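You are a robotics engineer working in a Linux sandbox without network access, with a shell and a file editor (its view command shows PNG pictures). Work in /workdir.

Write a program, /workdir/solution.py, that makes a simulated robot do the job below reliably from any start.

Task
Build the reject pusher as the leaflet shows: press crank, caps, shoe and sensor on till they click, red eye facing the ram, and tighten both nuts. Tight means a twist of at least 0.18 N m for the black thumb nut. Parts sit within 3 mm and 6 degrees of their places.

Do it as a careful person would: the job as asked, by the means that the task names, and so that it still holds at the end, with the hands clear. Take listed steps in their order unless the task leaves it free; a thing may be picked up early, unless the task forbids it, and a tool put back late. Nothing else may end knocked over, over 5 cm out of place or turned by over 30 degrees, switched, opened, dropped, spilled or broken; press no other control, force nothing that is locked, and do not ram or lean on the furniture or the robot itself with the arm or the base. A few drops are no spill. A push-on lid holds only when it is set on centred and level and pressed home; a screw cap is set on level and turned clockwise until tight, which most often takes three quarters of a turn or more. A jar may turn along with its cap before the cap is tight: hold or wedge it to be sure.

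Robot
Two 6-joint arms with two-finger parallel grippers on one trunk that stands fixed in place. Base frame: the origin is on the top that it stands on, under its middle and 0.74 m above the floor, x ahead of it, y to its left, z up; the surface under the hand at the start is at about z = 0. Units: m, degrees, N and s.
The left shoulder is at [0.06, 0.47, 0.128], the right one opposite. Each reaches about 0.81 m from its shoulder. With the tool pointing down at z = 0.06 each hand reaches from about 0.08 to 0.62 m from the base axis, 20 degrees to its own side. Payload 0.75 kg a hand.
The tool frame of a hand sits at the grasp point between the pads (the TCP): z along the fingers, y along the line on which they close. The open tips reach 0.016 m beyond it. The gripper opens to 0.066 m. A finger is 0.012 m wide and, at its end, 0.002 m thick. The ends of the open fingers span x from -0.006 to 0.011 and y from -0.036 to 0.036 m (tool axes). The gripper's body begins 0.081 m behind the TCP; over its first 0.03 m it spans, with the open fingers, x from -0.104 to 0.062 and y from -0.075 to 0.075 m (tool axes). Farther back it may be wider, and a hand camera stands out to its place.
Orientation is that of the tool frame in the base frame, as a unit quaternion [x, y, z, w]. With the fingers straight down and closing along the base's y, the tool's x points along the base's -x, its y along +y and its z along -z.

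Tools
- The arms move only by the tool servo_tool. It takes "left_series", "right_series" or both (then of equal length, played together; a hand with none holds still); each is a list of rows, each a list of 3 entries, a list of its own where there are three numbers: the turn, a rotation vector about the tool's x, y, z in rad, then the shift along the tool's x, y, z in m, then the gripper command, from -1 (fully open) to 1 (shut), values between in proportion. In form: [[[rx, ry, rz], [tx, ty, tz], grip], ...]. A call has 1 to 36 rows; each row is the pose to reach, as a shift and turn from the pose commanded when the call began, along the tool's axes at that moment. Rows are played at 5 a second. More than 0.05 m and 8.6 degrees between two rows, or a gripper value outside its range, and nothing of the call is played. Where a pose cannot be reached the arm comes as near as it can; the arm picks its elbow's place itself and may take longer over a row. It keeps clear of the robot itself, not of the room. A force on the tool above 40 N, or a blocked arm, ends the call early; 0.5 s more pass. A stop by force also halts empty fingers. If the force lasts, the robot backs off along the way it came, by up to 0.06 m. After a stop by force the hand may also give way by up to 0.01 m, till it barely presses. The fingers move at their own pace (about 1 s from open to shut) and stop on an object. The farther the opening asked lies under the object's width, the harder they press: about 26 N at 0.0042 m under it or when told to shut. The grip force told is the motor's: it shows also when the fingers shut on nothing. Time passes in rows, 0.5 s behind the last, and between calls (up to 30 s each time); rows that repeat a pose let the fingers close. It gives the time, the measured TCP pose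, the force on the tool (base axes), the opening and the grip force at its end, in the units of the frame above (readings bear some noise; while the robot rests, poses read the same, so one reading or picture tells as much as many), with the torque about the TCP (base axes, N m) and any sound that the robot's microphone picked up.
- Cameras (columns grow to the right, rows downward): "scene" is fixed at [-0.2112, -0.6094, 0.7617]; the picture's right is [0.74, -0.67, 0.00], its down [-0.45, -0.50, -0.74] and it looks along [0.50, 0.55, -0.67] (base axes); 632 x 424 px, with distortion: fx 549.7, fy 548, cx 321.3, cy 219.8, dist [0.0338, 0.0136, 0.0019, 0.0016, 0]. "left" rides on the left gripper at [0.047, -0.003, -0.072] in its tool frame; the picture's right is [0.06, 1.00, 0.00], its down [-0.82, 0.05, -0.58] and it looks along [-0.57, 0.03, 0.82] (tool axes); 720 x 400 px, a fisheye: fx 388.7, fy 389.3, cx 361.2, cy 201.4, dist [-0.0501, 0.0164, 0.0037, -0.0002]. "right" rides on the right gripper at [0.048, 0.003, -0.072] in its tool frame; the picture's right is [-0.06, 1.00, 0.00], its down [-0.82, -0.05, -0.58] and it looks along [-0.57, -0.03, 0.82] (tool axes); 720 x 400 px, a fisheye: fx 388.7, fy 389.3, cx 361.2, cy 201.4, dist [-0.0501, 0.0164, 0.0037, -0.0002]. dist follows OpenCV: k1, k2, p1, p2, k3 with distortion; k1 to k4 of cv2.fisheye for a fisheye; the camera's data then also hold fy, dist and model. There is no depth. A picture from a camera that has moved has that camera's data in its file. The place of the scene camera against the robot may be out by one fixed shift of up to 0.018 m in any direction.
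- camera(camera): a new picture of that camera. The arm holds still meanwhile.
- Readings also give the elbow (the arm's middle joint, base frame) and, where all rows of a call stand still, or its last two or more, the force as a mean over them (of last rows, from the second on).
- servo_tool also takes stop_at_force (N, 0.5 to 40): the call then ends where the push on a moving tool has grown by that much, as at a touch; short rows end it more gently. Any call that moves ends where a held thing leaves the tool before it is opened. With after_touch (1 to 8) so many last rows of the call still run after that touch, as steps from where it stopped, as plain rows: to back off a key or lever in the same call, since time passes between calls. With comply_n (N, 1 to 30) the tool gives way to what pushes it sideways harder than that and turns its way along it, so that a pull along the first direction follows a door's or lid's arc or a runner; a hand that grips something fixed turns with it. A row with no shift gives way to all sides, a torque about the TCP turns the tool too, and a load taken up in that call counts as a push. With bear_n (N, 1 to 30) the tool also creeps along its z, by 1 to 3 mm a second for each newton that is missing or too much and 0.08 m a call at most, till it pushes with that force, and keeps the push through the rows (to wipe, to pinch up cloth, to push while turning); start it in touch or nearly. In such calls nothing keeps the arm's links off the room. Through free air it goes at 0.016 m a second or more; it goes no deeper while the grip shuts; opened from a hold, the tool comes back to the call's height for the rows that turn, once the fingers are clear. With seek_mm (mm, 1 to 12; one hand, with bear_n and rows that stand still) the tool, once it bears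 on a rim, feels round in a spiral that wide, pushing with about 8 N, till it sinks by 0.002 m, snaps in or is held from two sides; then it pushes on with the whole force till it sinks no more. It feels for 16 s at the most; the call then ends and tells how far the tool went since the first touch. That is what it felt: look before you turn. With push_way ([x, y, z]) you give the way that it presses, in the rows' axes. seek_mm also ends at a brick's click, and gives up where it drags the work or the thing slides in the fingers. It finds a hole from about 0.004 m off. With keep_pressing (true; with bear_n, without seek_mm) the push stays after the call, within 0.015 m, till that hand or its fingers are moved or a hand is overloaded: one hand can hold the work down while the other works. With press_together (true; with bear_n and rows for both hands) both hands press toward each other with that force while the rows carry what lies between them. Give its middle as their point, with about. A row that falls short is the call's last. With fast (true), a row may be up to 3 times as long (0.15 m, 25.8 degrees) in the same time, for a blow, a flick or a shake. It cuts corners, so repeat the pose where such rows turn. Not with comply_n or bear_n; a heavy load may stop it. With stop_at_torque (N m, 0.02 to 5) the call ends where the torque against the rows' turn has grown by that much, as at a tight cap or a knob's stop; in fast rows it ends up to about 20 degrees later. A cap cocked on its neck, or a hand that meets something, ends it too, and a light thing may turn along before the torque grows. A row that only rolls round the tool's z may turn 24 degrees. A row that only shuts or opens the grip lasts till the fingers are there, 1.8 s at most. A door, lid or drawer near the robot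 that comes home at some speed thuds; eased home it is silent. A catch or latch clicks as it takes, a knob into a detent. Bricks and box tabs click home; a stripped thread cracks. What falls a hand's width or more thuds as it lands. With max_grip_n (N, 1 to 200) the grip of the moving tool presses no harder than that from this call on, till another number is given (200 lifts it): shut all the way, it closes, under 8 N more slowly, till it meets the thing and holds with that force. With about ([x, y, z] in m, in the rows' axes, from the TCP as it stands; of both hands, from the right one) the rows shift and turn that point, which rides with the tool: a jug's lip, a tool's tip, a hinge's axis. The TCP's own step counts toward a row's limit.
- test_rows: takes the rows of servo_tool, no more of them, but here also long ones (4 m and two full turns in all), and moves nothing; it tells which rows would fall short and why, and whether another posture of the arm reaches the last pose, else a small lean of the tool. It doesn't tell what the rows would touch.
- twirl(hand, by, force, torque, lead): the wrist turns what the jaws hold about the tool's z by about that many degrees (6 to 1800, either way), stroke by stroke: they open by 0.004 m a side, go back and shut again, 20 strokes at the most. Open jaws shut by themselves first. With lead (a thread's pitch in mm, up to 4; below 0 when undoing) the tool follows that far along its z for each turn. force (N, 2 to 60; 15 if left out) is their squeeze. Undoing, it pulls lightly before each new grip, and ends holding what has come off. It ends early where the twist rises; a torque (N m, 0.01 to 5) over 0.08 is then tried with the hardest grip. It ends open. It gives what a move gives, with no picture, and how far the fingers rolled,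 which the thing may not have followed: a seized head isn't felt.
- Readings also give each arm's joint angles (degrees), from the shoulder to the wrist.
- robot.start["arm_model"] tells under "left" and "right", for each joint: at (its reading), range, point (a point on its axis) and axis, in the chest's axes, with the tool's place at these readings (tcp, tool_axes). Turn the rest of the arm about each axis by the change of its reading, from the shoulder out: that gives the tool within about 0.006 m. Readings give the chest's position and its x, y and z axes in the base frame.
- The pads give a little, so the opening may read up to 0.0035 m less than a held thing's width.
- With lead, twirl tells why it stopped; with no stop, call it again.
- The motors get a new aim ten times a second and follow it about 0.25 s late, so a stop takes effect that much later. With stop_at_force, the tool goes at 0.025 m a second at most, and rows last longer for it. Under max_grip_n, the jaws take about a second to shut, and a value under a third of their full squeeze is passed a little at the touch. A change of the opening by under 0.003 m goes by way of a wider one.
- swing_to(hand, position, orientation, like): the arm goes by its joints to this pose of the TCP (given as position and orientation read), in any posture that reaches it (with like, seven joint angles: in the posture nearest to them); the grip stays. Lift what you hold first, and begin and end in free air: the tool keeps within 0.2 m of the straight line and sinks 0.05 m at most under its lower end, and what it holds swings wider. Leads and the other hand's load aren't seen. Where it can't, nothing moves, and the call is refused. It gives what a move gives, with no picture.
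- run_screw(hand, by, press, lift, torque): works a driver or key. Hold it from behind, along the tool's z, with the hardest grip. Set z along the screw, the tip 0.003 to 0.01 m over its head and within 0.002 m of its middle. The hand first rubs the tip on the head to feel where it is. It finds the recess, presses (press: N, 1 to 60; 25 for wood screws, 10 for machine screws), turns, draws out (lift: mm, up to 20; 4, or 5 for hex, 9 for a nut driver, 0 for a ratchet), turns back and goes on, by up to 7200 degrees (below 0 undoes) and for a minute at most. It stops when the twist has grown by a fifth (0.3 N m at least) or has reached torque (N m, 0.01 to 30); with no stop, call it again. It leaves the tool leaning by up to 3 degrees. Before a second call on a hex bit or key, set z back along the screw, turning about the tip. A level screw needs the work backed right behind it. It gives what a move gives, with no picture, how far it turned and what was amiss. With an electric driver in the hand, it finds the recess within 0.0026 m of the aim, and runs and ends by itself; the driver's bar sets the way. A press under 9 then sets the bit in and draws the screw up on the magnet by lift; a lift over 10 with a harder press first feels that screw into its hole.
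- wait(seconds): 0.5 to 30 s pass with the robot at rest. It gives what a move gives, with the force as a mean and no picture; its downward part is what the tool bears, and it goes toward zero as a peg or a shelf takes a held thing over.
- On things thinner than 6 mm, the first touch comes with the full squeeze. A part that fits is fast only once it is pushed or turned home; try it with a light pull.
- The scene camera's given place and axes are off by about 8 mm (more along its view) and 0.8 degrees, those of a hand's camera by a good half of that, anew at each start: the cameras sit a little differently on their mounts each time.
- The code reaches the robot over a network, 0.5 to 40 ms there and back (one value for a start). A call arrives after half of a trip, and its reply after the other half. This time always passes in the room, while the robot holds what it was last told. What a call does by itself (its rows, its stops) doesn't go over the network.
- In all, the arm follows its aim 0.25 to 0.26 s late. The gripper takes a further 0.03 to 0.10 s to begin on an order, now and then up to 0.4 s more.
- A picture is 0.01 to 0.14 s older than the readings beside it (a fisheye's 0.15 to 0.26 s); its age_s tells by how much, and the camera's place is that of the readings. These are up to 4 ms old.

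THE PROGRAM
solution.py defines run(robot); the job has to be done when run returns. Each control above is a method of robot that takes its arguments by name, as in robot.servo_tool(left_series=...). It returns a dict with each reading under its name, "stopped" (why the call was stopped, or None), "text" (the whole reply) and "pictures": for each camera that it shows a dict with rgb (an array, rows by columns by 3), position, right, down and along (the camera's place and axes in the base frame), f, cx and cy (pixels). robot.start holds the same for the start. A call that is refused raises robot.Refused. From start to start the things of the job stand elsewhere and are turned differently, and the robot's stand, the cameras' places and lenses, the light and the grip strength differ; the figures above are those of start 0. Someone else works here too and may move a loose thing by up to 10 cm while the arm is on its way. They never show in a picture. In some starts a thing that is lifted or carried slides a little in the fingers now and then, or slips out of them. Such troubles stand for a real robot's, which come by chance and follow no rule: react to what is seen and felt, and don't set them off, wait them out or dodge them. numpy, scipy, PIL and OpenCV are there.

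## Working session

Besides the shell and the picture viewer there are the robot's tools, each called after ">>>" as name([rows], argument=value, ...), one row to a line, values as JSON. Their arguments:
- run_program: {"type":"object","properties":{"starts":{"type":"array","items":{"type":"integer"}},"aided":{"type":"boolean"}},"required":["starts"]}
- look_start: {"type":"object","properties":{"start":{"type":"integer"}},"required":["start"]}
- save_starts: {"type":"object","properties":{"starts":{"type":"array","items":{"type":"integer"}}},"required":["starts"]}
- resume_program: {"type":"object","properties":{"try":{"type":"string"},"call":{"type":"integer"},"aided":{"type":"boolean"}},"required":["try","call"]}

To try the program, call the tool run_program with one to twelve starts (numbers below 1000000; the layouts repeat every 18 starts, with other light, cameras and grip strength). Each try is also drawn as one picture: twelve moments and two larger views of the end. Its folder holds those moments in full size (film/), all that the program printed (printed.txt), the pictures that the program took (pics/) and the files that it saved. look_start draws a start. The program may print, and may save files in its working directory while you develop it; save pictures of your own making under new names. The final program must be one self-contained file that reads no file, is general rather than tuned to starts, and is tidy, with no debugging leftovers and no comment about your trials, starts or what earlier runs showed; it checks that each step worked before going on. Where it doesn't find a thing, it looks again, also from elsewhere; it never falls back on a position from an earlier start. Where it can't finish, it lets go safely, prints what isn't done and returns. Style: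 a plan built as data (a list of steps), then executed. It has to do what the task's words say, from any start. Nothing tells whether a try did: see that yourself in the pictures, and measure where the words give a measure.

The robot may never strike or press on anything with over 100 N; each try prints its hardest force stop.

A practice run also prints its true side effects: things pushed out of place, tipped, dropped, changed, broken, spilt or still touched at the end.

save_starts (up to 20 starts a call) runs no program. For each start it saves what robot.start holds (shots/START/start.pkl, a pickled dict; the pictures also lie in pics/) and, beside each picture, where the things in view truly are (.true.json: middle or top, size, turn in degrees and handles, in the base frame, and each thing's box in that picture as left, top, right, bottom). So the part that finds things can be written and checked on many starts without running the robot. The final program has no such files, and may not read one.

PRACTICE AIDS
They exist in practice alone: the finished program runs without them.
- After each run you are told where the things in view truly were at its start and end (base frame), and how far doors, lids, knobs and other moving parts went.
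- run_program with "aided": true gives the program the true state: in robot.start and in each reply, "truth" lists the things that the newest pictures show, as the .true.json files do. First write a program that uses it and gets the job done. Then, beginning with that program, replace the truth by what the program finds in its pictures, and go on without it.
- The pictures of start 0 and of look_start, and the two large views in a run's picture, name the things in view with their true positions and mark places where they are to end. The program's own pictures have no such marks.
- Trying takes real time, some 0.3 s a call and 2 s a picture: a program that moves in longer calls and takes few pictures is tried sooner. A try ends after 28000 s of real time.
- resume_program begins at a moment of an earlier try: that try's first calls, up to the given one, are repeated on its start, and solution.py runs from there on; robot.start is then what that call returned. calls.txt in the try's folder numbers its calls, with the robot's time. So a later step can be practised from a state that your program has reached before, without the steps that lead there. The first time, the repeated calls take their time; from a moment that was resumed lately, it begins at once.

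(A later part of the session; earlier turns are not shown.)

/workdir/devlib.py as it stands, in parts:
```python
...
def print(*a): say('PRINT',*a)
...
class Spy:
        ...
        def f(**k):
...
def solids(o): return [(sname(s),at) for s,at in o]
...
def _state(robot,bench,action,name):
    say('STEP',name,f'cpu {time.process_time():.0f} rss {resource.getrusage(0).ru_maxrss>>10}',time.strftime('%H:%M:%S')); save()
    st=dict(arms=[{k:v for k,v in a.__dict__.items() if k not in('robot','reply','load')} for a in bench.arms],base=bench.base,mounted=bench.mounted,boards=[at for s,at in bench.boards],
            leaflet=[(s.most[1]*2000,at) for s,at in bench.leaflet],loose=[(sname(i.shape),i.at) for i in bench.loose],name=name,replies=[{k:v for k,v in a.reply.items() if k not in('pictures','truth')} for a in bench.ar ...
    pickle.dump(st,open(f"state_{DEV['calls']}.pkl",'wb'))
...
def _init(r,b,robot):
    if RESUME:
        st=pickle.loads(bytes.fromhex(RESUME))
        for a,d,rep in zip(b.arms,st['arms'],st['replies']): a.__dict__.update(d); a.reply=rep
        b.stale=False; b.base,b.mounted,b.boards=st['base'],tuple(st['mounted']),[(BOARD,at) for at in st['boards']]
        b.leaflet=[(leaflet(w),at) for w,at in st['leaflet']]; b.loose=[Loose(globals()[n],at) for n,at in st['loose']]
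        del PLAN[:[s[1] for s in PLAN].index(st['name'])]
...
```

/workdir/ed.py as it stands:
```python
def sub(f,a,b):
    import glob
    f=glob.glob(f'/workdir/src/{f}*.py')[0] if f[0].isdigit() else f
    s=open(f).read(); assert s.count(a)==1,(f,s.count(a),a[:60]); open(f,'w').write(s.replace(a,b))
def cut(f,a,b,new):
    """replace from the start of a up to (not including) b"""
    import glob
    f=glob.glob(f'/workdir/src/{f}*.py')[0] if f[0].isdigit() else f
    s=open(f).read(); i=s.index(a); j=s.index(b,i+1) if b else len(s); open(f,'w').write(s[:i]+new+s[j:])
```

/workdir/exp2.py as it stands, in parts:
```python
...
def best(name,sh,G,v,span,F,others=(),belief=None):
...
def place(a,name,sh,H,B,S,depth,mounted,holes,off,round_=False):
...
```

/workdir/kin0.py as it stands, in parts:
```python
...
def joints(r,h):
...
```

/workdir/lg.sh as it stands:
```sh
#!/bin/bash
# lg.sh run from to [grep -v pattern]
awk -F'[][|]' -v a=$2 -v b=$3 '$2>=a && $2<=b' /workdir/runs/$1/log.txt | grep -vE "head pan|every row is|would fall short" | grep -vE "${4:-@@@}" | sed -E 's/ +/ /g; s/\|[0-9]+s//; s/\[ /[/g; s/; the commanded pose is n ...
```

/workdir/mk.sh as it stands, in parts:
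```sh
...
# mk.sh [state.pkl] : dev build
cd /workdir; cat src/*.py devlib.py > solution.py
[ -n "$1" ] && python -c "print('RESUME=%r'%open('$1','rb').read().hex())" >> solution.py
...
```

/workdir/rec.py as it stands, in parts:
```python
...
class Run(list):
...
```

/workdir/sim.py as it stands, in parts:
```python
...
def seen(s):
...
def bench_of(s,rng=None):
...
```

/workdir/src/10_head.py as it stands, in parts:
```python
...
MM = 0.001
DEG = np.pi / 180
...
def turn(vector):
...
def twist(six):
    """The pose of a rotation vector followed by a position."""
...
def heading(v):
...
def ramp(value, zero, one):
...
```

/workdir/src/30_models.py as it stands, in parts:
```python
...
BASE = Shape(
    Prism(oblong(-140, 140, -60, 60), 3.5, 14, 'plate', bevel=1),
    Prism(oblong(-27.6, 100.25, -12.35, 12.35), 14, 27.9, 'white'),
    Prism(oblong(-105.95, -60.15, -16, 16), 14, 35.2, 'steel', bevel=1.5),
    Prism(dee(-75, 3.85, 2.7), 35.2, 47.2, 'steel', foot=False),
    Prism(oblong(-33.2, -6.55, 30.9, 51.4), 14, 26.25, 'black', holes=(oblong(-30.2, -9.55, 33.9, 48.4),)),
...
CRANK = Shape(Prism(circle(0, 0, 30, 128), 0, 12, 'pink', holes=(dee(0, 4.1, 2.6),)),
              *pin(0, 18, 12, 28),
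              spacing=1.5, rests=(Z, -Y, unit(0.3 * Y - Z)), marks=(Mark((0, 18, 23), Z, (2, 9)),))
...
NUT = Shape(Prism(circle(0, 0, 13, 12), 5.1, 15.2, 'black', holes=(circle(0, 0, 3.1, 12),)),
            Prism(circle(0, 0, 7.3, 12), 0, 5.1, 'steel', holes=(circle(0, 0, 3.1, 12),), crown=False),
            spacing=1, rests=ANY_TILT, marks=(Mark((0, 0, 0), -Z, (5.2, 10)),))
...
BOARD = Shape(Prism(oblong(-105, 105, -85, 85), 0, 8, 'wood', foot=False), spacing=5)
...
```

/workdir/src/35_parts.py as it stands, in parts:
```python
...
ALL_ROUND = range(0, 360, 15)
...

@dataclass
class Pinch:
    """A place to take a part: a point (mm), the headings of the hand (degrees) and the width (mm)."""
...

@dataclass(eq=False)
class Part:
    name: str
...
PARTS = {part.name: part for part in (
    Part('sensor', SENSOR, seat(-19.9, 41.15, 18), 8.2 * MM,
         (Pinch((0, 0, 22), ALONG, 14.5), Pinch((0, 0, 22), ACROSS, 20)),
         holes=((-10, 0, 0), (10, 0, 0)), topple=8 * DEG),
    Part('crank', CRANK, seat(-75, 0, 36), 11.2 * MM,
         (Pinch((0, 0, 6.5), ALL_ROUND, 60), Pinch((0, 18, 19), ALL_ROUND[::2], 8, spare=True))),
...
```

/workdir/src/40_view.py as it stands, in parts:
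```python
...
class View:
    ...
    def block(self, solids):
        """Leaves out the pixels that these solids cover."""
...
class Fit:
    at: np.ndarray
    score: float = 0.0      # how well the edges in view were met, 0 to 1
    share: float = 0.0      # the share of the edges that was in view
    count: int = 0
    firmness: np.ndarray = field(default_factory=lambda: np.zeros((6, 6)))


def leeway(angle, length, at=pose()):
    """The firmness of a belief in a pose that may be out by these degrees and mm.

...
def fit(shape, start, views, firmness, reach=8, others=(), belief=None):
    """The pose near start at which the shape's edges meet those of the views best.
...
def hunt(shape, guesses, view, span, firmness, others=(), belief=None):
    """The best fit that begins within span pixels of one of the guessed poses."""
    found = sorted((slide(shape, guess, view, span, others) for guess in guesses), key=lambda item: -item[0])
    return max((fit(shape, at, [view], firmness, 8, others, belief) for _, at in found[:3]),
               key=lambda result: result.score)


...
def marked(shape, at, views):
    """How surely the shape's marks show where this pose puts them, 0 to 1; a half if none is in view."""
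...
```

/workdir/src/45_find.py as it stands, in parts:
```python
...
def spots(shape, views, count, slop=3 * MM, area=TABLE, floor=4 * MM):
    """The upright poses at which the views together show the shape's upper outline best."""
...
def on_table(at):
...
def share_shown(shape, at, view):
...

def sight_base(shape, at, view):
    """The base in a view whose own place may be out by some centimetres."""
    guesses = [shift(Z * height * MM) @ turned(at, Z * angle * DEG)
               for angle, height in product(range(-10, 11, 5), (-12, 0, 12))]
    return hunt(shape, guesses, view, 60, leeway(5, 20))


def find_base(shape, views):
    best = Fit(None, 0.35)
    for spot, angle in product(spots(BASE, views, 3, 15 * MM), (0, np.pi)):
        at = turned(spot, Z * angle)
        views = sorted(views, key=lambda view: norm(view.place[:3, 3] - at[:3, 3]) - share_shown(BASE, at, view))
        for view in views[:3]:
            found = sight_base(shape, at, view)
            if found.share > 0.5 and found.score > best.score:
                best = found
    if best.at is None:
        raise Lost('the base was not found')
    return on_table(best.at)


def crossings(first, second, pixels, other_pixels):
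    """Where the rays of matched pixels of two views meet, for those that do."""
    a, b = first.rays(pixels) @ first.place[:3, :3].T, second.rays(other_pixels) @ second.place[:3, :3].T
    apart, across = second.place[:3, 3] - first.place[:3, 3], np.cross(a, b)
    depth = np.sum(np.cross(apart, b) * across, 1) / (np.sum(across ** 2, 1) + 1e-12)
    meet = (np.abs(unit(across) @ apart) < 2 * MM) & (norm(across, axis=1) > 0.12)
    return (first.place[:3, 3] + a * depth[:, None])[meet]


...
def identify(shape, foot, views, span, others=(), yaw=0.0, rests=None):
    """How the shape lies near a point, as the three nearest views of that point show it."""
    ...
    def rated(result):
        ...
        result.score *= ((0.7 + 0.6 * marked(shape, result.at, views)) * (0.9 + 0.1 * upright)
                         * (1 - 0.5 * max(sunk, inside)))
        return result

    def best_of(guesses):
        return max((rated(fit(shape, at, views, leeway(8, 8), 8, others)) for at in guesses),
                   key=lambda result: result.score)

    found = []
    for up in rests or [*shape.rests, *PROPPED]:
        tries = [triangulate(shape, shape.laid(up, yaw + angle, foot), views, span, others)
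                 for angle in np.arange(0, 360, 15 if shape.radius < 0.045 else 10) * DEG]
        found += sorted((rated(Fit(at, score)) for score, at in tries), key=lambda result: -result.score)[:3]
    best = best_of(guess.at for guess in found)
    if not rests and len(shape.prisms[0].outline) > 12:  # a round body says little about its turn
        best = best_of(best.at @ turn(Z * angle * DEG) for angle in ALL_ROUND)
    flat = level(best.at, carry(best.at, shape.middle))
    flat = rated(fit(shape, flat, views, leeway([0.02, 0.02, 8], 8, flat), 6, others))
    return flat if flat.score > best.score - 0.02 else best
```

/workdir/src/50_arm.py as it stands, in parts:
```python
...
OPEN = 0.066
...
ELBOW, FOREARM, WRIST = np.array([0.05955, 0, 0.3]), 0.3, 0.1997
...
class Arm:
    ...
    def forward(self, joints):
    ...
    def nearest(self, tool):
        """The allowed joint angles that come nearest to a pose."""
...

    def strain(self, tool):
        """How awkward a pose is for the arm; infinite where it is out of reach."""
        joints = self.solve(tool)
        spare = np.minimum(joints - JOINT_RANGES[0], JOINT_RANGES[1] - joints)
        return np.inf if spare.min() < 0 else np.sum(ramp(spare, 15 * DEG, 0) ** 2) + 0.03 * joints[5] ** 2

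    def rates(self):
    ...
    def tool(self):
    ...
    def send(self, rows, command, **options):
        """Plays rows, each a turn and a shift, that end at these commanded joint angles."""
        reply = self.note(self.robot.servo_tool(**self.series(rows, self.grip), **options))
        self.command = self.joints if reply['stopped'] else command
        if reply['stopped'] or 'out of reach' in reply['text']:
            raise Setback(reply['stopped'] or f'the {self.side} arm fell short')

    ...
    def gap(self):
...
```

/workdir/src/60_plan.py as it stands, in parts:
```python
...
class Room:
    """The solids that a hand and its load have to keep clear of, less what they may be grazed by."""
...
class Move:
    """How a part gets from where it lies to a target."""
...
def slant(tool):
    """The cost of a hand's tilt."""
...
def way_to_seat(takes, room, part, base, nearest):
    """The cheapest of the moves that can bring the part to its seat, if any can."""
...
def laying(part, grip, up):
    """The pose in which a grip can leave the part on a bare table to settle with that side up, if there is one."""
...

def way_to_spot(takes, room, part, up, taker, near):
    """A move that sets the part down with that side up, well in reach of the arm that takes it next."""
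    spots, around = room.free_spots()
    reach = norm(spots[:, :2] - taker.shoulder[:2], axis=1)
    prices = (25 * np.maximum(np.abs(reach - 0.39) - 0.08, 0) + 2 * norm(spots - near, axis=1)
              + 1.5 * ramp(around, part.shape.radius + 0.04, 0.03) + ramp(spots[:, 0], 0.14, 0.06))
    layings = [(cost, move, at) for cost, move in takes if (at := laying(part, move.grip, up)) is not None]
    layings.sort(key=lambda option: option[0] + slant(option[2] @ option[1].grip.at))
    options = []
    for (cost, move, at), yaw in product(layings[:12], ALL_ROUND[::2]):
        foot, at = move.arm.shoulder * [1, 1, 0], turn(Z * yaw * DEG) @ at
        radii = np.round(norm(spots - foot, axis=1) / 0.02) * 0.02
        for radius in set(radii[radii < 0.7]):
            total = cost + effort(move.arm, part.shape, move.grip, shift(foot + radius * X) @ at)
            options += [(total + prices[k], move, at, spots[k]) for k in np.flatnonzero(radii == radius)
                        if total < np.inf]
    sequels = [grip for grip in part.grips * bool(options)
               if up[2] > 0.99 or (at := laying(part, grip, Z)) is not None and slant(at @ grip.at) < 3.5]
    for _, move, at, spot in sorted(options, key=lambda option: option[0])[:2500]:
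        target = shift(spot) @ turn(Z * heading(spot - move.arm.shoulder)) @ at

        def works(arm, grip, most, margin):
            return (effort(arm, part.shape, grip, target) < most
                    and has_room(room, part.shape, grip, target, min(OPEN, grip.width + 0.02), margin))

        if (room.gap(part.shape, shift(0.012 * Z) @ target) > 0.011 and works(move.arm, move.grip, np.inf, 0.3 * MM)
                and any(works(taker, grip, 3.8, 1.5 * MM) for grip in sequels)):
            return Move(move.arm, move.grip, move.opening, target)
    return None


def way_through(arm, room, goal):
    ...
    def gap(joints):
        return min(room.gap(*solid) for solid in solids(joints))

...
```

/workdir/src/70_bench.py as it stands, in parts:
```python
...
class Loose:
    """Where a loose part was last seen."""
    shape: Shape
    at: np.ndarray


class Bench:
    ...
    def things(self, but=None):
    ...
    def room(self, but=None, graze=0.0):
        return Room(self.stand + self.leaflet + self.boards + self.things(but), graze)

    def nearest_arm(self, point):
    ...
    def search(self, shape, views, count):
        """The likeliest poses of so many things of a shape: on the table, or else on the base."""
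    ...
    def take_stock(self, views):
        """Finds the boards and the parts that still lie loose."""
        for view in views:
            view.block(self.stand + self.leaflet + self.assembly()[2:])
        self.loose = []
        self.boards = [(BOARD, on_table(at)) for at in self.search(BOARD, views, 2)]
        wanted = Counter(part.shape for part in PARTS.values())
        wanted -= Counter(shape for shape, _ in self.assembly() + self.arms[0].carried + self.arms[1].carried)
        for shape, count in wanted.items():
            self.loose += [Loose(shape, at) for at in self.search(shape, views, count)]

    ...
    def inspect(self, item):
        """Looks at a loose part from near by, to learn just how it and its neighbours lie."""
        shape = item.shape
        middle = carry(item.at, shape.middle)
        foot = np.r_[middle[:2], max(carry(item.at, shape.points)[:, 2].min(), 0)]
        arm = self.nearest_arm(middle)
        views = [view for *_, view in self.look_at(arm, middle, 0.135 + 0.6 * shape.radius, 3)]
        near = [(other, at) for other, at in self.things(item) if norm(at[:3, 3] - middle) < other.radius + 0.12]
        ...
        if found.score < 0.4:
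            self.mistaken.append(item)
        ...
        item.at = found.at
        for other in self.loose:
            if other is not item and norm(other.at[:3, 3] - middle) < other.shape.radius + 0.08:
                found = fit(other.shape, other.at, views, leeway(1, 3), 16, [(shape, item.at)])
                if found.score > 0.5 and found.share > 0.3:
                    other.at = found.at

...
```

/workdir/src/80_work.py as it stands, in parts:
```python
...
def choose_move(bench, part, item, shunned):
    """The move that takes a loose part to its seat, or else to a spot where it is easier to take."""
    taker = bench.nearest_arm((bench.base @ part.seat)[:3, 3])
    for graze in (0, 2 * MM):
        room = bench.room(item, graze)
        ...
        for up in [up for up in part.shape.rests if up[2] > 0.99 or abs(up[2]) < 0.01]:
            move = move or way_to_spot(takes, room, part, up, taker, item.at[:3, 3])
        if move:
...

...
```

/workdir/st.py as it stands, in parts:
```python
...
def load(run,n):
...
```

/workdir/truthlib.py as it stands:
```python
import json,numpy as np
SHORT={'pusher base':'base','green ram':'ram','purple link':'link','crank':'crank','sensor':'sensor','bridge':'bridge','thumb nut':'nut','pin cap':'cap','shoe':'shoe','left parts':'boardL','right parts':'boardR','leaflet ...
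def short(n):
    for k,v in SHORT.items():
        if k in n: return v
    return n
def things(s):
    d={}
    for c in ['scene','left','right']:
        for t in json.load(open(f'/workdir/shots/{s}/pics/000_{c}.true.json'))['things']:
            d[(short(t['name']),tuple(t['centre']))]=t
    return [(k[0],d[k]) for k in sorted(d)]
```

```bash
cd /workdir && cp -r src src_v025 && python - <<'E'
from ed import *
sub('45','''def crossings(''','''def find_boards(views):
    """The poses of the two boards, which lie flat on the table."""
    found, flat = [], leeway([0.02, 0.02, 8], [8, 8, 0.5])
    for spot in spots(BOARD, views, 3, floor=0):
        guesses = [spot @ twist([0, 0, 2 * yaw * DEG, 4 * x * MM, 4 * y * MM, 0])
                   for yaw, x, y in product((-1, 0, 1), repeat=3)]
        near = best_views(BOARD, spot, views)
        found.append(max(fit(BOARD, at, near, flat, 6) for at in guesses))
    return [board.at for board in sorted(found)[-2:] if board.score > 0.15]


def crossings(''')
sub('45','''def sight_base(''','''def best_views(shape, at, views):
    """The three views that show the most of a large thing from the nearest."""
    return sorted(views, key=lambda view: norm(view.place[:3, 3] - at[:3, 3]) - share_shown(shape, at, view))[:3]


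def sight_base(''')
sub('45','''        views = sorted(views, key=lambda view: norm(view.place[:3, 3] - at[:3, 3]) - share_shown(BASE, at, view))
        for view in views[:3]:
''','''        for view in best_views(BASE, at, views):
''')
sub('40','''    firmness: np.ndarray = field(default_factory=lambda: np.zeros((6, 6)))
''','''    firmness: np.ndarray = field(default_factory=lambda: np.zeros((6, 6)))

    def __lt__(self, other):
        return self.score < other.score
''')
sub('40','''    return max((fit(shape, at, [view], firmness, 8, others, belief) for _, at in found[:3]),
               key=lambda result: result.score)''','''    return max(fit(shape, at, [view], firmness, 8, others, belief) for _, at in found[:3])''')
sub('45','''        return max((rated(fit(shape, at, views, leeway(8, 8), 8, others)) for at in guesses),
                   key=lambda result: result.score)''','''        return max(rated(fit(shape, at, views, leeway(8, 8), 8, others)) for at in guesses)''')
sub('45','''sorted((rated(Fit(at, score)) for score, at in tries), key=lambda result: -result.score)[:3]''','''sorted(rated(Fit(at, score)) for score, at in tries)[-3:]''')
sub('70','''        self.boards = [(BOARD, on_table(at)) for at in self.search(BOARD, views, 2)]
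''','''        self.boards = [Loose(BOARD, at) for at in find_boards(views)]
''')
sub('70','''        return Room(self.stand + self.leaflet + self.boards + self.things(but), graze)''','''        boards = [(BOARD, board.at) for board in self.boards]
        return Room(self.stand + self.leaflet + boards + self.things(but), graze)''')
sub('70','''    """Where a loose part was last seen."""''','''    """Where a loose thing was last seen."""''')
sub('70','''        for other in self.loose:
''','''        for other in self.loose + self.boards:
''')
sub('70','''found.score > 0.5 and found.share > 0.3:''','''found.score > 0.5 and found.count > 50:''')
# forearm and mast
sub('50','''        return np.inf if spare.min() < 0 else np.sum(ramp(spare, 15 * DEG, 0) ** 2) + 0.03 * joints[5] ** 2
''','''        if spare.min() < 0 or self.berth(tool) < 0.012:
            return np.inf
        return np.sum(ramp(spare, 15 * DEG, 0) ** 2) + 0.03 * joints[5] ** 2
''')
sub('50','''    def strain(self, tool):''','''    def berth(self, tool):
        """How far the forearm stays from the mast between the shoulders."""
        foot, reach = self.shoulder[:2], (tool[:3, 3] - tool[:3, 2] * WRIST - self.shoulder)[:2]
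        return norm(foot + reach * np.clip(-foot @ reach / (reach @ reach), 0, 1)) - 0.068

    def strain(self, tool):''')
sub('60','''        return min(room.gap(*solid) for solid in solids(joints))''','''        return min(arm.berth(arm.forward(joints)), *[room.gap(*solid) for solid in solids(joints)])''')
sub('50','''        if reply['stopped'] or 'out of reach' in reply['text']:''','''        if reply['stopped'] or ('out of reach' in reply['text'] and not np.allclose(rows, 0, atol=1e-6)):''')
# spots that lead on
sub('35','''@dataclass
class Grip:''','''@dataclass(eq=False)
class Grip:''')
sub('60','''def way_to_spot(takes, room, part, up, taker, near):
    """A move that sets the part down with that side up, well in reach of the arm that takes it next."""''','''def way_to_spot(takes, room, part, up, taker, near, leads_on=bool):
    """A move that sets the part down with that side up, where the next arm can take it by a grip that leads on."""''')
sub('60','''    sequels = [grip for grip in part.grips * bool(options)
               if up[2] > 0.99 or (at := laying(part, grip, Z)) is not None and slant(at @ grip.at) < 3.5]
''','''
    @cache
    def is_sequel(grip):
        if up[2] > 0.99:
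            return leads_on(grip)
        upright = laying(part, grip, Z)
        return upright is not None and slant(upright @ grip.at) < 3.5

''')
sub('60','''any(works(taker, grip, 3.8, 1.5 * MM) for grip in sequels)''','''any(works(taker, grip, 3.8, 1.5 * MM) for grip in filter(is_sequel, part.grips))''')
sub('80','''    taker = bench.nearest_arm((bench.base @ part.seat)[:3, 3])
    for graze''','''    def leads_on(grip):
        return way_to_seat([(0, Move(taker, grip, OPEN))], room, part, bench.base, taker)

    taker = bench.nearest_arm((bench.base @ part.seat)[:3, 3])
    for graze''')
sub('80','''taker, item.at[:3, 3])''','''taker, item.at[:3, 3], leads_on)''')
sub('devlib.py','boards=[at for s,at in bench.boards]','boards=[i.at for i in bench.boards]')
sub('devlib.py',"[(BOARD,at) for at in st['boards']]","[Loose(BOARD,at) for at in st['boards']]")
sub('st.py',"[(BOARD,at) for at in st['boards']]","[Loose(BOARD,at) for at in st['boards']]")
E
grep -n "boards\|shies\|test_rows" sim.py; cat > t.py <<'E'
from stock import *
for d in sorted(glob.glob('runs/02[345]*')):
    R,b,V,s=bench_of(d[5:]); t0=time.time()
    for v in V: v.block(b.stand+b.leaflet)
    B=find_boards(V); T=[t for k,t in things(s%18) if 'board' in k]; line=f'{d[5:]} {time.time()-t0:.0f}s'
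    for at in sorted(B,key=lambda a:a[1,3]):
        t=min(T,key=lambda t:norm(t['centre']-at[:3,3])); f=fit(BOARD,at,best_views(BOARD,at,V),leeway(.01,.01),3)
        line+=f" | {f.score:.2f} {((at[:3,3]-t['centre'])*1000).round()[:2]} z{at[2,3]*1000:.1f} {(heading(at[:3,0])/DEG-t['yaw']+90)%180-90:.1f}"
    print(line)
E
python t.py
```

```text
21:        elif n.startswith('board'): b.boards.append((BOARD,at))
023_start1 4s | 0.64 [6. 2.] z0.2 -0.2 | 0.71 [5. 2.] z-0.0 0.6
023_start12 3s | 0.43 [4. 1.] z0.6 0.2 | 0.62 [6. 1.] z-0.6 -0.1
023_start15 3s | 0.61 [4. 1.] z-0.3 -0.2 | 0.77 [ 2. -0.] z-0.1 0.6
023_start3 3s | 0.76 [3. 0.] z-0.4 0.2 | 0.58 [4. 0.] z-0.2 0.3
023_start4 3s | 0.53 [2. 3.] z0.1 0.3 | 0.77 [0. 3.] z-0.2 0.2
023_start5 3s | 0.79 [2. 5.] z-0.6 0.7 | 0.70 [-4.  5.] z0.1 0.1
023_start6 3s | 0.76 [6. 0.] z-0.6 -1.0 | 0.59 [12. -0.] z-0.4 -0.5
023_start9 3s | 0.65 [ 9. -0.] z-0.3 -0.0 | 0.60 [7. 0.] z-0.1 0.4
024_start1 4s | 0.65 [6. 2.] z-0.3 -0.1 | 0.71 [4. 2.] z-0.3 0.6
024_start12 3s | 0.42 [4. 0.] z0.2 -0.0 | 0.59 [5. 0.] z-0.5 -0.0
024_start13 3s | 0.67 [-2. -2.] z-1.0 0.0 | 0.49 [-2.  1.] z0.1 -0.6
024_start14 3s | 0.47 [-3. -4.] z-0.3 -0.7 | 0.75 [ 4. -5.] z-0.5 -0.6
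024_start16 3s | 0.54 [ 3. -3.] z0.6 -0.5 | 0.67 [ 8. -4.] z0.1 -0.5
024_start17 3s | 0.61 [-1.  2.] z-0.7 0.2 | 0.74 [-3.  2.] z-0.7 0.1
024_start2 4s | 0.48 [0. 1.] z-0.4 0.9 | 0.76 [-7.  2.] z-0.5 0.7
024_start3 4s | 0.76 [3. 0.] z-0.4 0.2 | 0.60 [ 4. -0.] z-0.2 0.2
024_start7 3s | 0.71 [5. 2.] z-0.2 0.4 | 0.55 [1. 2.] z-0.6 0.4
024_start8 3s | 0.28 [1. 1.] z-0.1 -0.4 | 0.74 [4. 0.] z-0.4 -0.4
025_start36 3s | 0.61 [-2.  0.] z-1.2 0.1 | 0.75 [-2.  0.] z-0.3 0.2
025_start40 4s | 0.71 [2. 1.] z-0.3 0.2 | 0.76 [-0.  2.] z-0.1 0.1
025_start41 4s | 0.77 [1. 5.] z-0.9 0.6 | 0.71 [-5.  5.] z-0.2 0.1
025_start42 5s | 0.72 [ 6. -1.] z-1.1 -1.0 | 0.73 [11.  0.] z-0.1 -0.5
025_start44 4s | 0.81 [0. 1.] z-0.2 -0.3 | 0.79 [4. 1.] z-0.1 -0.5
025_start45 3s | 0.77 [ 8. -1.] z-0.1 0.0 | 0.66 [ 5. -0.] z-0.3 0.4
025_start46 5s | 0.76 [6. 0.] z-0.1 0.6 | 0.66 [2. 0.] z-0.2 0.5
025_start47 4s | 0.50 [-3. -0.] z-0.4 -0.5 | 0.74 [3. 1.] z-0.1 -0.6
025_start51 4s | 0.71 [ 4. -0.] z-0.3 -0.4 | 0.74 [ 4. -0.] z-0.3 0.5
025_start52 5s | 0.37 [ 3. -2.] z0.1 -0.6 | 0.68 [ 9. -4.] z0.2 -0.5
```

```bash
cd /workdir && sed -i 's/b.boards.append((BOARD,at))/b.boards.append(Loose(BOARD,at))/' sim.py && ./lg.sh 024_start8 100 135 "BASE" | head -24; python rec.py 024_start8 | cut -c1-1200 | tr -d "'" | sed 's/.*(31,/(31,/' | cut -c1-500
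```

```text
[100|p40] lower from [-0.2 0.1 13.1]
[103|p40] ~ heard: snap
[103|p40] lowered; left [-0. 0.2 2.6] F [-2.2, 3.8, 7.3]
[111|p42] SEAT sensor score 0.71 n280 [-0.2 0.1 -0.3 0. -0. 0.4] clicked True
[111|p42] STEP crank cpu 59 rss 221 07:19:17
[117|p45] identify CRANK 0.83 marks 0.87 tilt 10 yaw -150 [361.9 390.3 17.4] foot -1.4 3
[117|p45] pick left w60 open66 lean0 cost0.0 q [-9.6 7.6 123.8 -10.9 53.3 132.3] -> seat [-63.3 26.4 86.6 -0.4 67.1 12.2]
[119|p46] refit CRANK 0.60 n194 [-0. -0. -0. 0.2 0.2 -0. ]
[121|p47] refit CRANK 0.60 n201 [-0. -0. -0. 0.1 0.2 0. ]
[127|p48] refit CRANK 0.57 n180 [0. 0. -0. -0.3 -0. -0. ]
[127|p48] held [-0. -0.1 0. 0.1 0.1 -0.2] gap 0.0586 33.1
[129|p49] refit CRANK 0.63 n181 [0.1 0.1 -0. -0.2 -0.1 0.1]
[135|p50] refit CRANK 0.62 n181 [0.1 0. 0. -0. -0. 0.1]
(31, survey), (32, inspect), (33, inspect), (34, inspect), (35, pick_up), (36, pick_up), (37, pick_up), (38, put_on), (39, put_on), (40, put_on), (41, confirm), (42, confirm), (43, inspect), (44, inspect), (45, inspect), (46, pick_up), (47, pick_up), (48, pick_up), (49, put_on), (50, put_on), (51, put_on), (52, put_on), (53, put_on), (54, put_on), (55, put_on), (56, put_on), (57, put_on), (58, put_on), (59, put_on), (60, put_on), (61, put_on), (62, put_on), (63, put_on), (64, inspect), (65, insp
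```

```bash
cd /workdir && python rec.py 024_start8 '[43,44,45,46,47,49]' 130 3 420; python - <<'E'
from rec import *
R=Run('024_start8')
for i in (43,45,49,64): print([{k:v for k,v in t.items() if k in('centre','yaw','tilt','handles')} for t in R[i]['truth'] if 'crank' in t['name']],[(f[0],heading(f[1][:3,0])/DEG) for f in R[i]['fits']])
E
```

```text
[{'centre': [0.356, 0.39, 0.019], 'yaw': -169.0, 'tilt': 9}] [('CRANK', np.float64(-150.36134180814113))]
[{'centre': [0.356, 0.39, 0.019], 'yaw': -169.0, 'tilt': 9}] [('CRANK', np.float64(-150.36134180814113))]
[{'centre': [0.263, 0.059, 0.102], 'yaw': -110.0, 'tilt': 0}] [('CRANK', np.float64(-90.50863499288297)), ('BASE', np.float64(-90.31429633179454))]
[{'centre': [0.381, 0.45, 0.014], 'yaw': -23.0, 'tilt': 0}] [('CRANK', np.float64(-22.79974727686011))]
```

View /workdir/v/a.png

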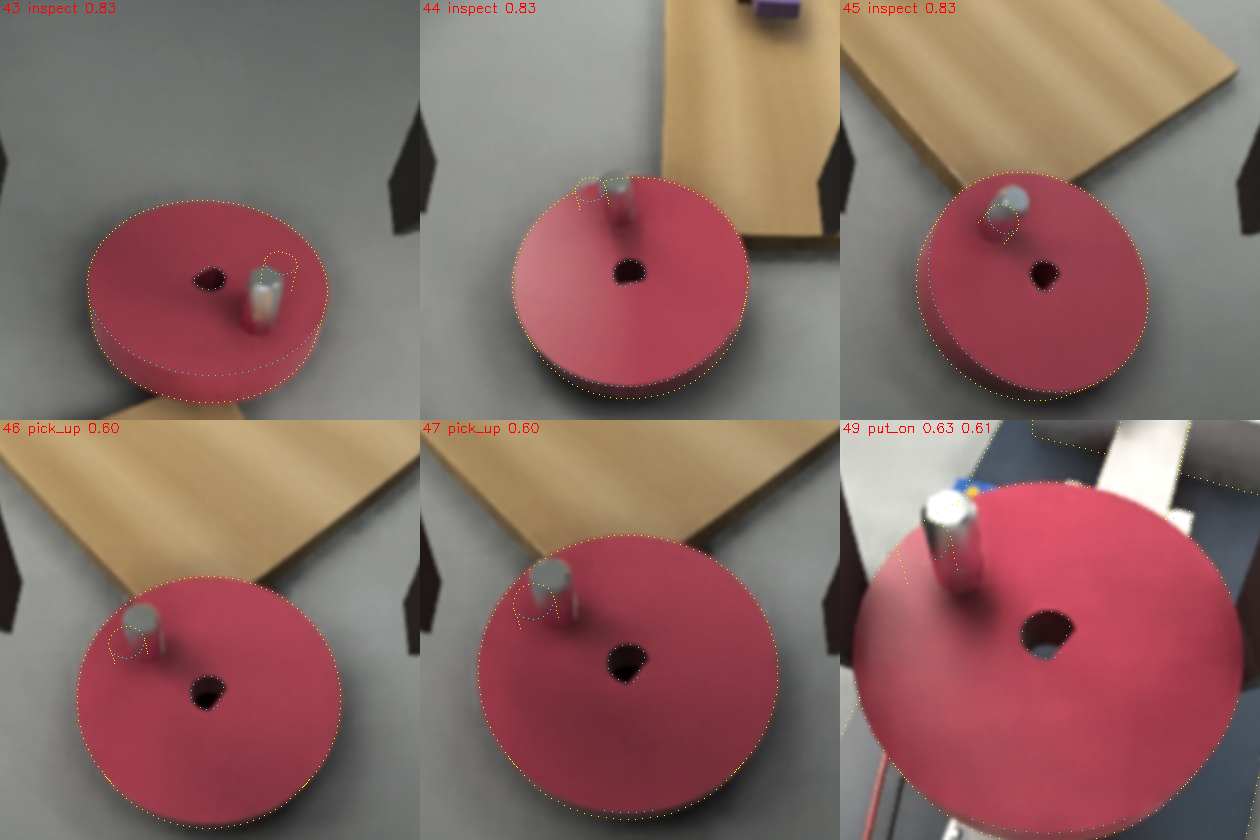

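```bash
cd /workdir && cat idt.py; cat > t.py <<'E'
from rec import *
R=Run('024_start8'); n,foot,idx,others,yaw=R[45]['ident']; V=[R.view(i) for i in idx]; O=solids(others)
f=identify(CRANK,foot,V,30,O,yaw); print(f.score,heading(f.at[:3,0])/DEG)
at=R[45]['fits'][0][1]
for a in range(-45,30,15):
    g=fit(CRANK,at@turn(Z*a*DEG),V,leeway(8,8),8,O); print(a,f'{heading(g.at[:3,0])/DEG:.1f} {g.score:.3f} {marked(CRANK,g.at,V):.2f}')
E
python t.py
```

```text
# re-run identify on recorded close-ups and compare with the truth
from rec import *
from truthlib import short
def truth_of(R,idx,name,mid):
    T=[t for i in idx for t in (R[i]['truth'] or []) if short(t['name'])==name.lower()]
    return min(T,key=lambda t:norm(t['centre']-mid)) if T else None
def redo(R,i):
    n,foot,idx,others,yaw=R[i]['ident']; V=[R.view(k) for k in idx]; sh=globals()[n]
    f=identify(sh,foot,V,30,solids(others),yaw); mid=carry(f.at,sh.middle)
    return sh,n,V,f,mid,truth_of(R,idx,n,mid)
if __name__=='__main__':
  ims=[]
  for d in sorted(sum([glob.glob('runs/'+p) for p in sys.argv[1].split(',')],[])):
    R=Run(d[5:]); seen=set()
    for i,r in enumerate(R):
        if 'ident' in r and (len(sys.argv)<3 or r['ident'][0] in sys.argv[2]):
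            key=(r['ident'][0],*np.round(r['ident'][1][:2]/.02))
            if key in seen: continue
            seen.add(key); t0=time.time(); sh,n,V,f,mid,t=redo(R,i)
            print(d[5:],i,n,f'{f.score:.2f} m{marked(sh,f.at,V):.2f} tilt {between(f.at[:3,2],Z)/DEG:.0f}/{t and t["tilt"]} yaw {heading(f.at[:3,0])/DEG:.1f}/{t and t["yaw"]}',t and (mid-t['centre'])*1000,f'{time.time()-t0:.1f}s')
            ims+=[tile(v,[(sh,f.at)],mid,int(min(200,30+sh.radius*2600)),200,f'{d[14:]} {i}') for v in V]
  mont(ims,6,'v/a.png')
0.8221685712858295 -150.302951986716
-45 167.8 0.670 0.42
-30 -169.7 0.753 0.64
-15 -169.6 0.752 0.64
0 -150.3 0.674 0.87
15 -137.9 0.658 0.39
```

```bash
cd /workdir && python - <<'E'
from ed import *
cut('45','''    def best_of(guesses):''','''    found = []
    for up in rests or''','''    def fitted(at):
        return fit(shape, at, views, leeway(8, 8), 8, others)

''')
sub('45','''best_of(guess.at for guess in found)''','''max(rated(fitted(guess.at)) for guess in found)''')
sub('45','''best_of(best.at @ turn(Z * angle * DEG) for angle in ALL_ROUND)''','''rated(max(fitted(best.at @ turn(Z * angle * DEG)) for angle in ALL_ROUND))''')
E
python idt.py '02[234]*' CRANK | awk '{print $1,$4,$7,$9}' | paste - - - ; cat > t.py <<'E'
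from st import *
b,st=load('025_start41',403)
p=PARTS['first nut']; item=min([i for i in b.loose if i.shape is NUT],key=lambda i:norm(i.at[:3,3]-[.468,-.23,0]))
for k in range(3):
    t0=time.time(); m=choose_move(b,p,item,()); print(m.arm.side,m.grip.lean/DEG,m.seat is not None,m.target[:3,3],time.time()-t0); item.at=m.target
    if m.seat is not None: break
E
python t.py
```

```text
022_start0 0.90 0/0 -122.6/-122.0	022_start4 0.85 0/0 -106.6/-107.0	023_start1 0.75 0/0 -119.8/-120.0
023_start12 0.90 15/14 83.3/83.0	023_start15 0.85 1/0 -139.9/-140.0	023_start3 0.85 0/0 -87.3/-86.0
023_start4 0.95 0/0 -106.5/-107.0	023_start5 0.90 1/0 -76.7/-77.0	023_start6 0.94 0/0 -117.0/-116.0
023_start9 0.94 0/0 -84.1/-84.0	024_start1 0.75 0/0 -120.4/-120.0	024_start12 0.88 14/14 83.8/83.0
024_start13 0.77 0/0 -135.5/-135.0	024_start14 1.03 0/0 -111.2/-110.0	024_start16 0.83 0/0 95.3/95.0
024_start16 0.87 0/0 -128.2/-127.0	024_start17 0.01 90/0 126.6/-176.0	024_start17 0.88 0/0 -175.7/-176.0
024_start2 0.87 1/0 100.0/100.0	024_start3 0.04 0/0 134.1/-83.0	024_start3 0.95 1/0 -83.5/-83.0
024_start7 0.76 0/0 93.4/93.0	024_start8 0.81 10/9 -169.7/-169.0	024_start8 0.82 0/0 -22.8/-23.0
right 0.0 True [ 0.32 -0.02  0.06] 0.7265496253967285
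```

```bash
cd /workdir && cat sim.py
```

```text
# offline check of the planner on the true layouts (tilted parts as identified in runs)
from dev import *
from truthlib import things
import os
SH=dict(sensor=SENSOR,crank=CRANK,ram=RAM,bridge=BRIDGE,nut=NUT,link=LINK,cap=CAP,shoe=SHOE)
def tpose(t): return shift([*t['centre'][:2],max(0,t['foot_top_z'][0])])@turn(Z*t['yaw']*DEG)
def teleport(self,path,free=True): self.joints=np.array(path[-1]); self.rows=getattr(self,'rows',0)+len(path)
Arm.follow=teleport
def box_mid(sh,at): P=carry(at,sh.points); return (P.min(0)+P.max(0))/2
def seen(s):
    for f in glob.glob('runs/0[2-9]*/log.pkl')+glob.glob('runs/019*/log.pkl'):
        if int(re.findall(r'start(\d+)',f)[0])%18==s%18:
            for r in pickle.load(open(f,'rb')):
                if 'ident' in r and r['fits'][0][2]>.55: yield r['fits'][0][:2]
def bench_of(s,rng=None):
    b=Bench(Fake(pickle.load(open(f'shots/{s}/start.pkl','rb')))); T=things(s); T=T if len(T)==14 else things(s+18); S=list(seen(s))
    for n,t in T:
        at=tpose(t)
        if n=='base': b.base=at
        elif n=='leaflet': b.leaflet=[(leaflet(436),at@turn(Z*90*DEG)@shift([-.0965,0,0]))]
        elif n.startswith('board'): b.boards.append(Loose(BOARD,at))
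        else:
            sh=SH[n]; real=[a for k,a in S if k==n.upper() and norm(box_mid(sh,a)-t['centre'])<.015 and abs(between(a[:3,2],Z)/DEG-t['tilt'])<6]
            if real: at=shift(t['centre']-box_mid(sh,real[0]))@real[0]
            else:
                up=Z if t['tilt']<40 else carry(turn(X*t['tilt']*DEG*(-1 if n=='ram' else 1)),Z)
                at=sh.laid(up,t['yaw']*DEG,at[:3,3]+Z*(.008 if 0<t['tilt']<40 else 0))
            if rng: at=shift(rng.normal(0,[1.5,1.5,.7])*MM)@turned(at,rng.normal(0,1,3)*DEG*(1 if t['tilt'] else Z))
            b.loose.append(Loose(sh,at))
    for a in b.arms: a.joints=a.solve(a.home); a.reply=dict(a.reply)
    return b
def setgap(a,g): a.reply[a.side+'_gripper_width']=min(OPEN,g)
def tl(T): return round(between(T[:3,2],-Z)/DEG)
if __name__=='__main__':
  rng=np.random.default_rng(int(sys.argv[2])) if len(sys.argv)>2 else None
  for s in eval(sys.argv[1]):
    b=bench_of(s,rng); line=f'{s}:'; t0=time.time()
    for part in PARTS.values():
        goal=(b.base@part.seat)[:3,3]; item=min((i for i in b.loose if i.shape is part.shape),key=lambda i:norm(i.at[:3,3]-goal)); line+=' | '+part.name.split()[-1]
        try:
          for k in range(4):
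            mid=carry(item.at,part.shape.middle); a=b.nearest_arm(mid); V=viewpoints(a,b.room(),mid,.135+.6*part.shape.radius,3)
            for v in V: b.go(a,v)
            R=[unit(mid-(v@a.mount)[:3,3]) for v in V]; spread=max([between(p,q) for p in R for q in R],default=0)/DEG
            if spread<40: line+=f' (v{len(V)} {spread:.0f})'
            m=choose_move(b,part,item,())
            a=m.arm; line+=f' {a.side[0].upper()}'+(f'{tl(item.at@m.grip.at)}/{tl(m.target@m.grip.at)}' if m.grip.lean else '')+('' if m.seat is not None else f'w{m.grip.width*1000:.0f}>{m.target[:2,3]}t{180-tl(m.target)}')
            b.go(a,item.at@drawn_back(part.shape,m.grip,.025)); b.loose.remove(item); a.load=(part.shape,inverse(m.grip.at)); setgap(a,m.grip.width); a.joints=a.nearest(shift(.024*Z)@item.at@m.grip.at)
            b.go(a,shift(Z*(.022 if m.seat is None else max(CRUISE-part.seat[2,3],part.entry+.02)))@m.target@m.grip.at)
            a.load=None; a.joints=a.nearest(shift(Z*.03*(m.seat is not None))@m.target@drawn_back(part.shape,m.grip,.018)); setgap(a,OPEN)
            if m.seat is not None:
                mid=carry(m.target,part.shape.middle); V=viewpoints(a,b.room(),mid,.14+.6*part.shape.radius,2)
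                for v in V: b.go(a,v)
                R=[unit(mid-(v@a.mount)[:3,3]) for v in V]; spread=max([between(p,q) for p in R for q in R],default=0)/DEG
                if spread<35: line+=f' (m{len(V)} {spread:.0f})'
                break
            item=Loose(part.shape,part.shape.laid(Z,0,0*Z)); at=level(m.target,carry(m.target,part.shape.middle)); item.at=shift(-Z*carry(at,part.shape.points)[:,2].min())@at; b.loose.append(item)
        except Setback as e: line+=' ERR '+str(e); a.load=None; a.joints=a.solve(a.home)
        if item in b.loose: b.loose.remove(item)
        b.mounted+=(part.name,)
    print(re.sub(r' \| \w+ [LR](?= \||$)','',line),f'{time.time()-t0:.0f}s',sum(a.rows for a in b.arms)/5,flush=True)
```

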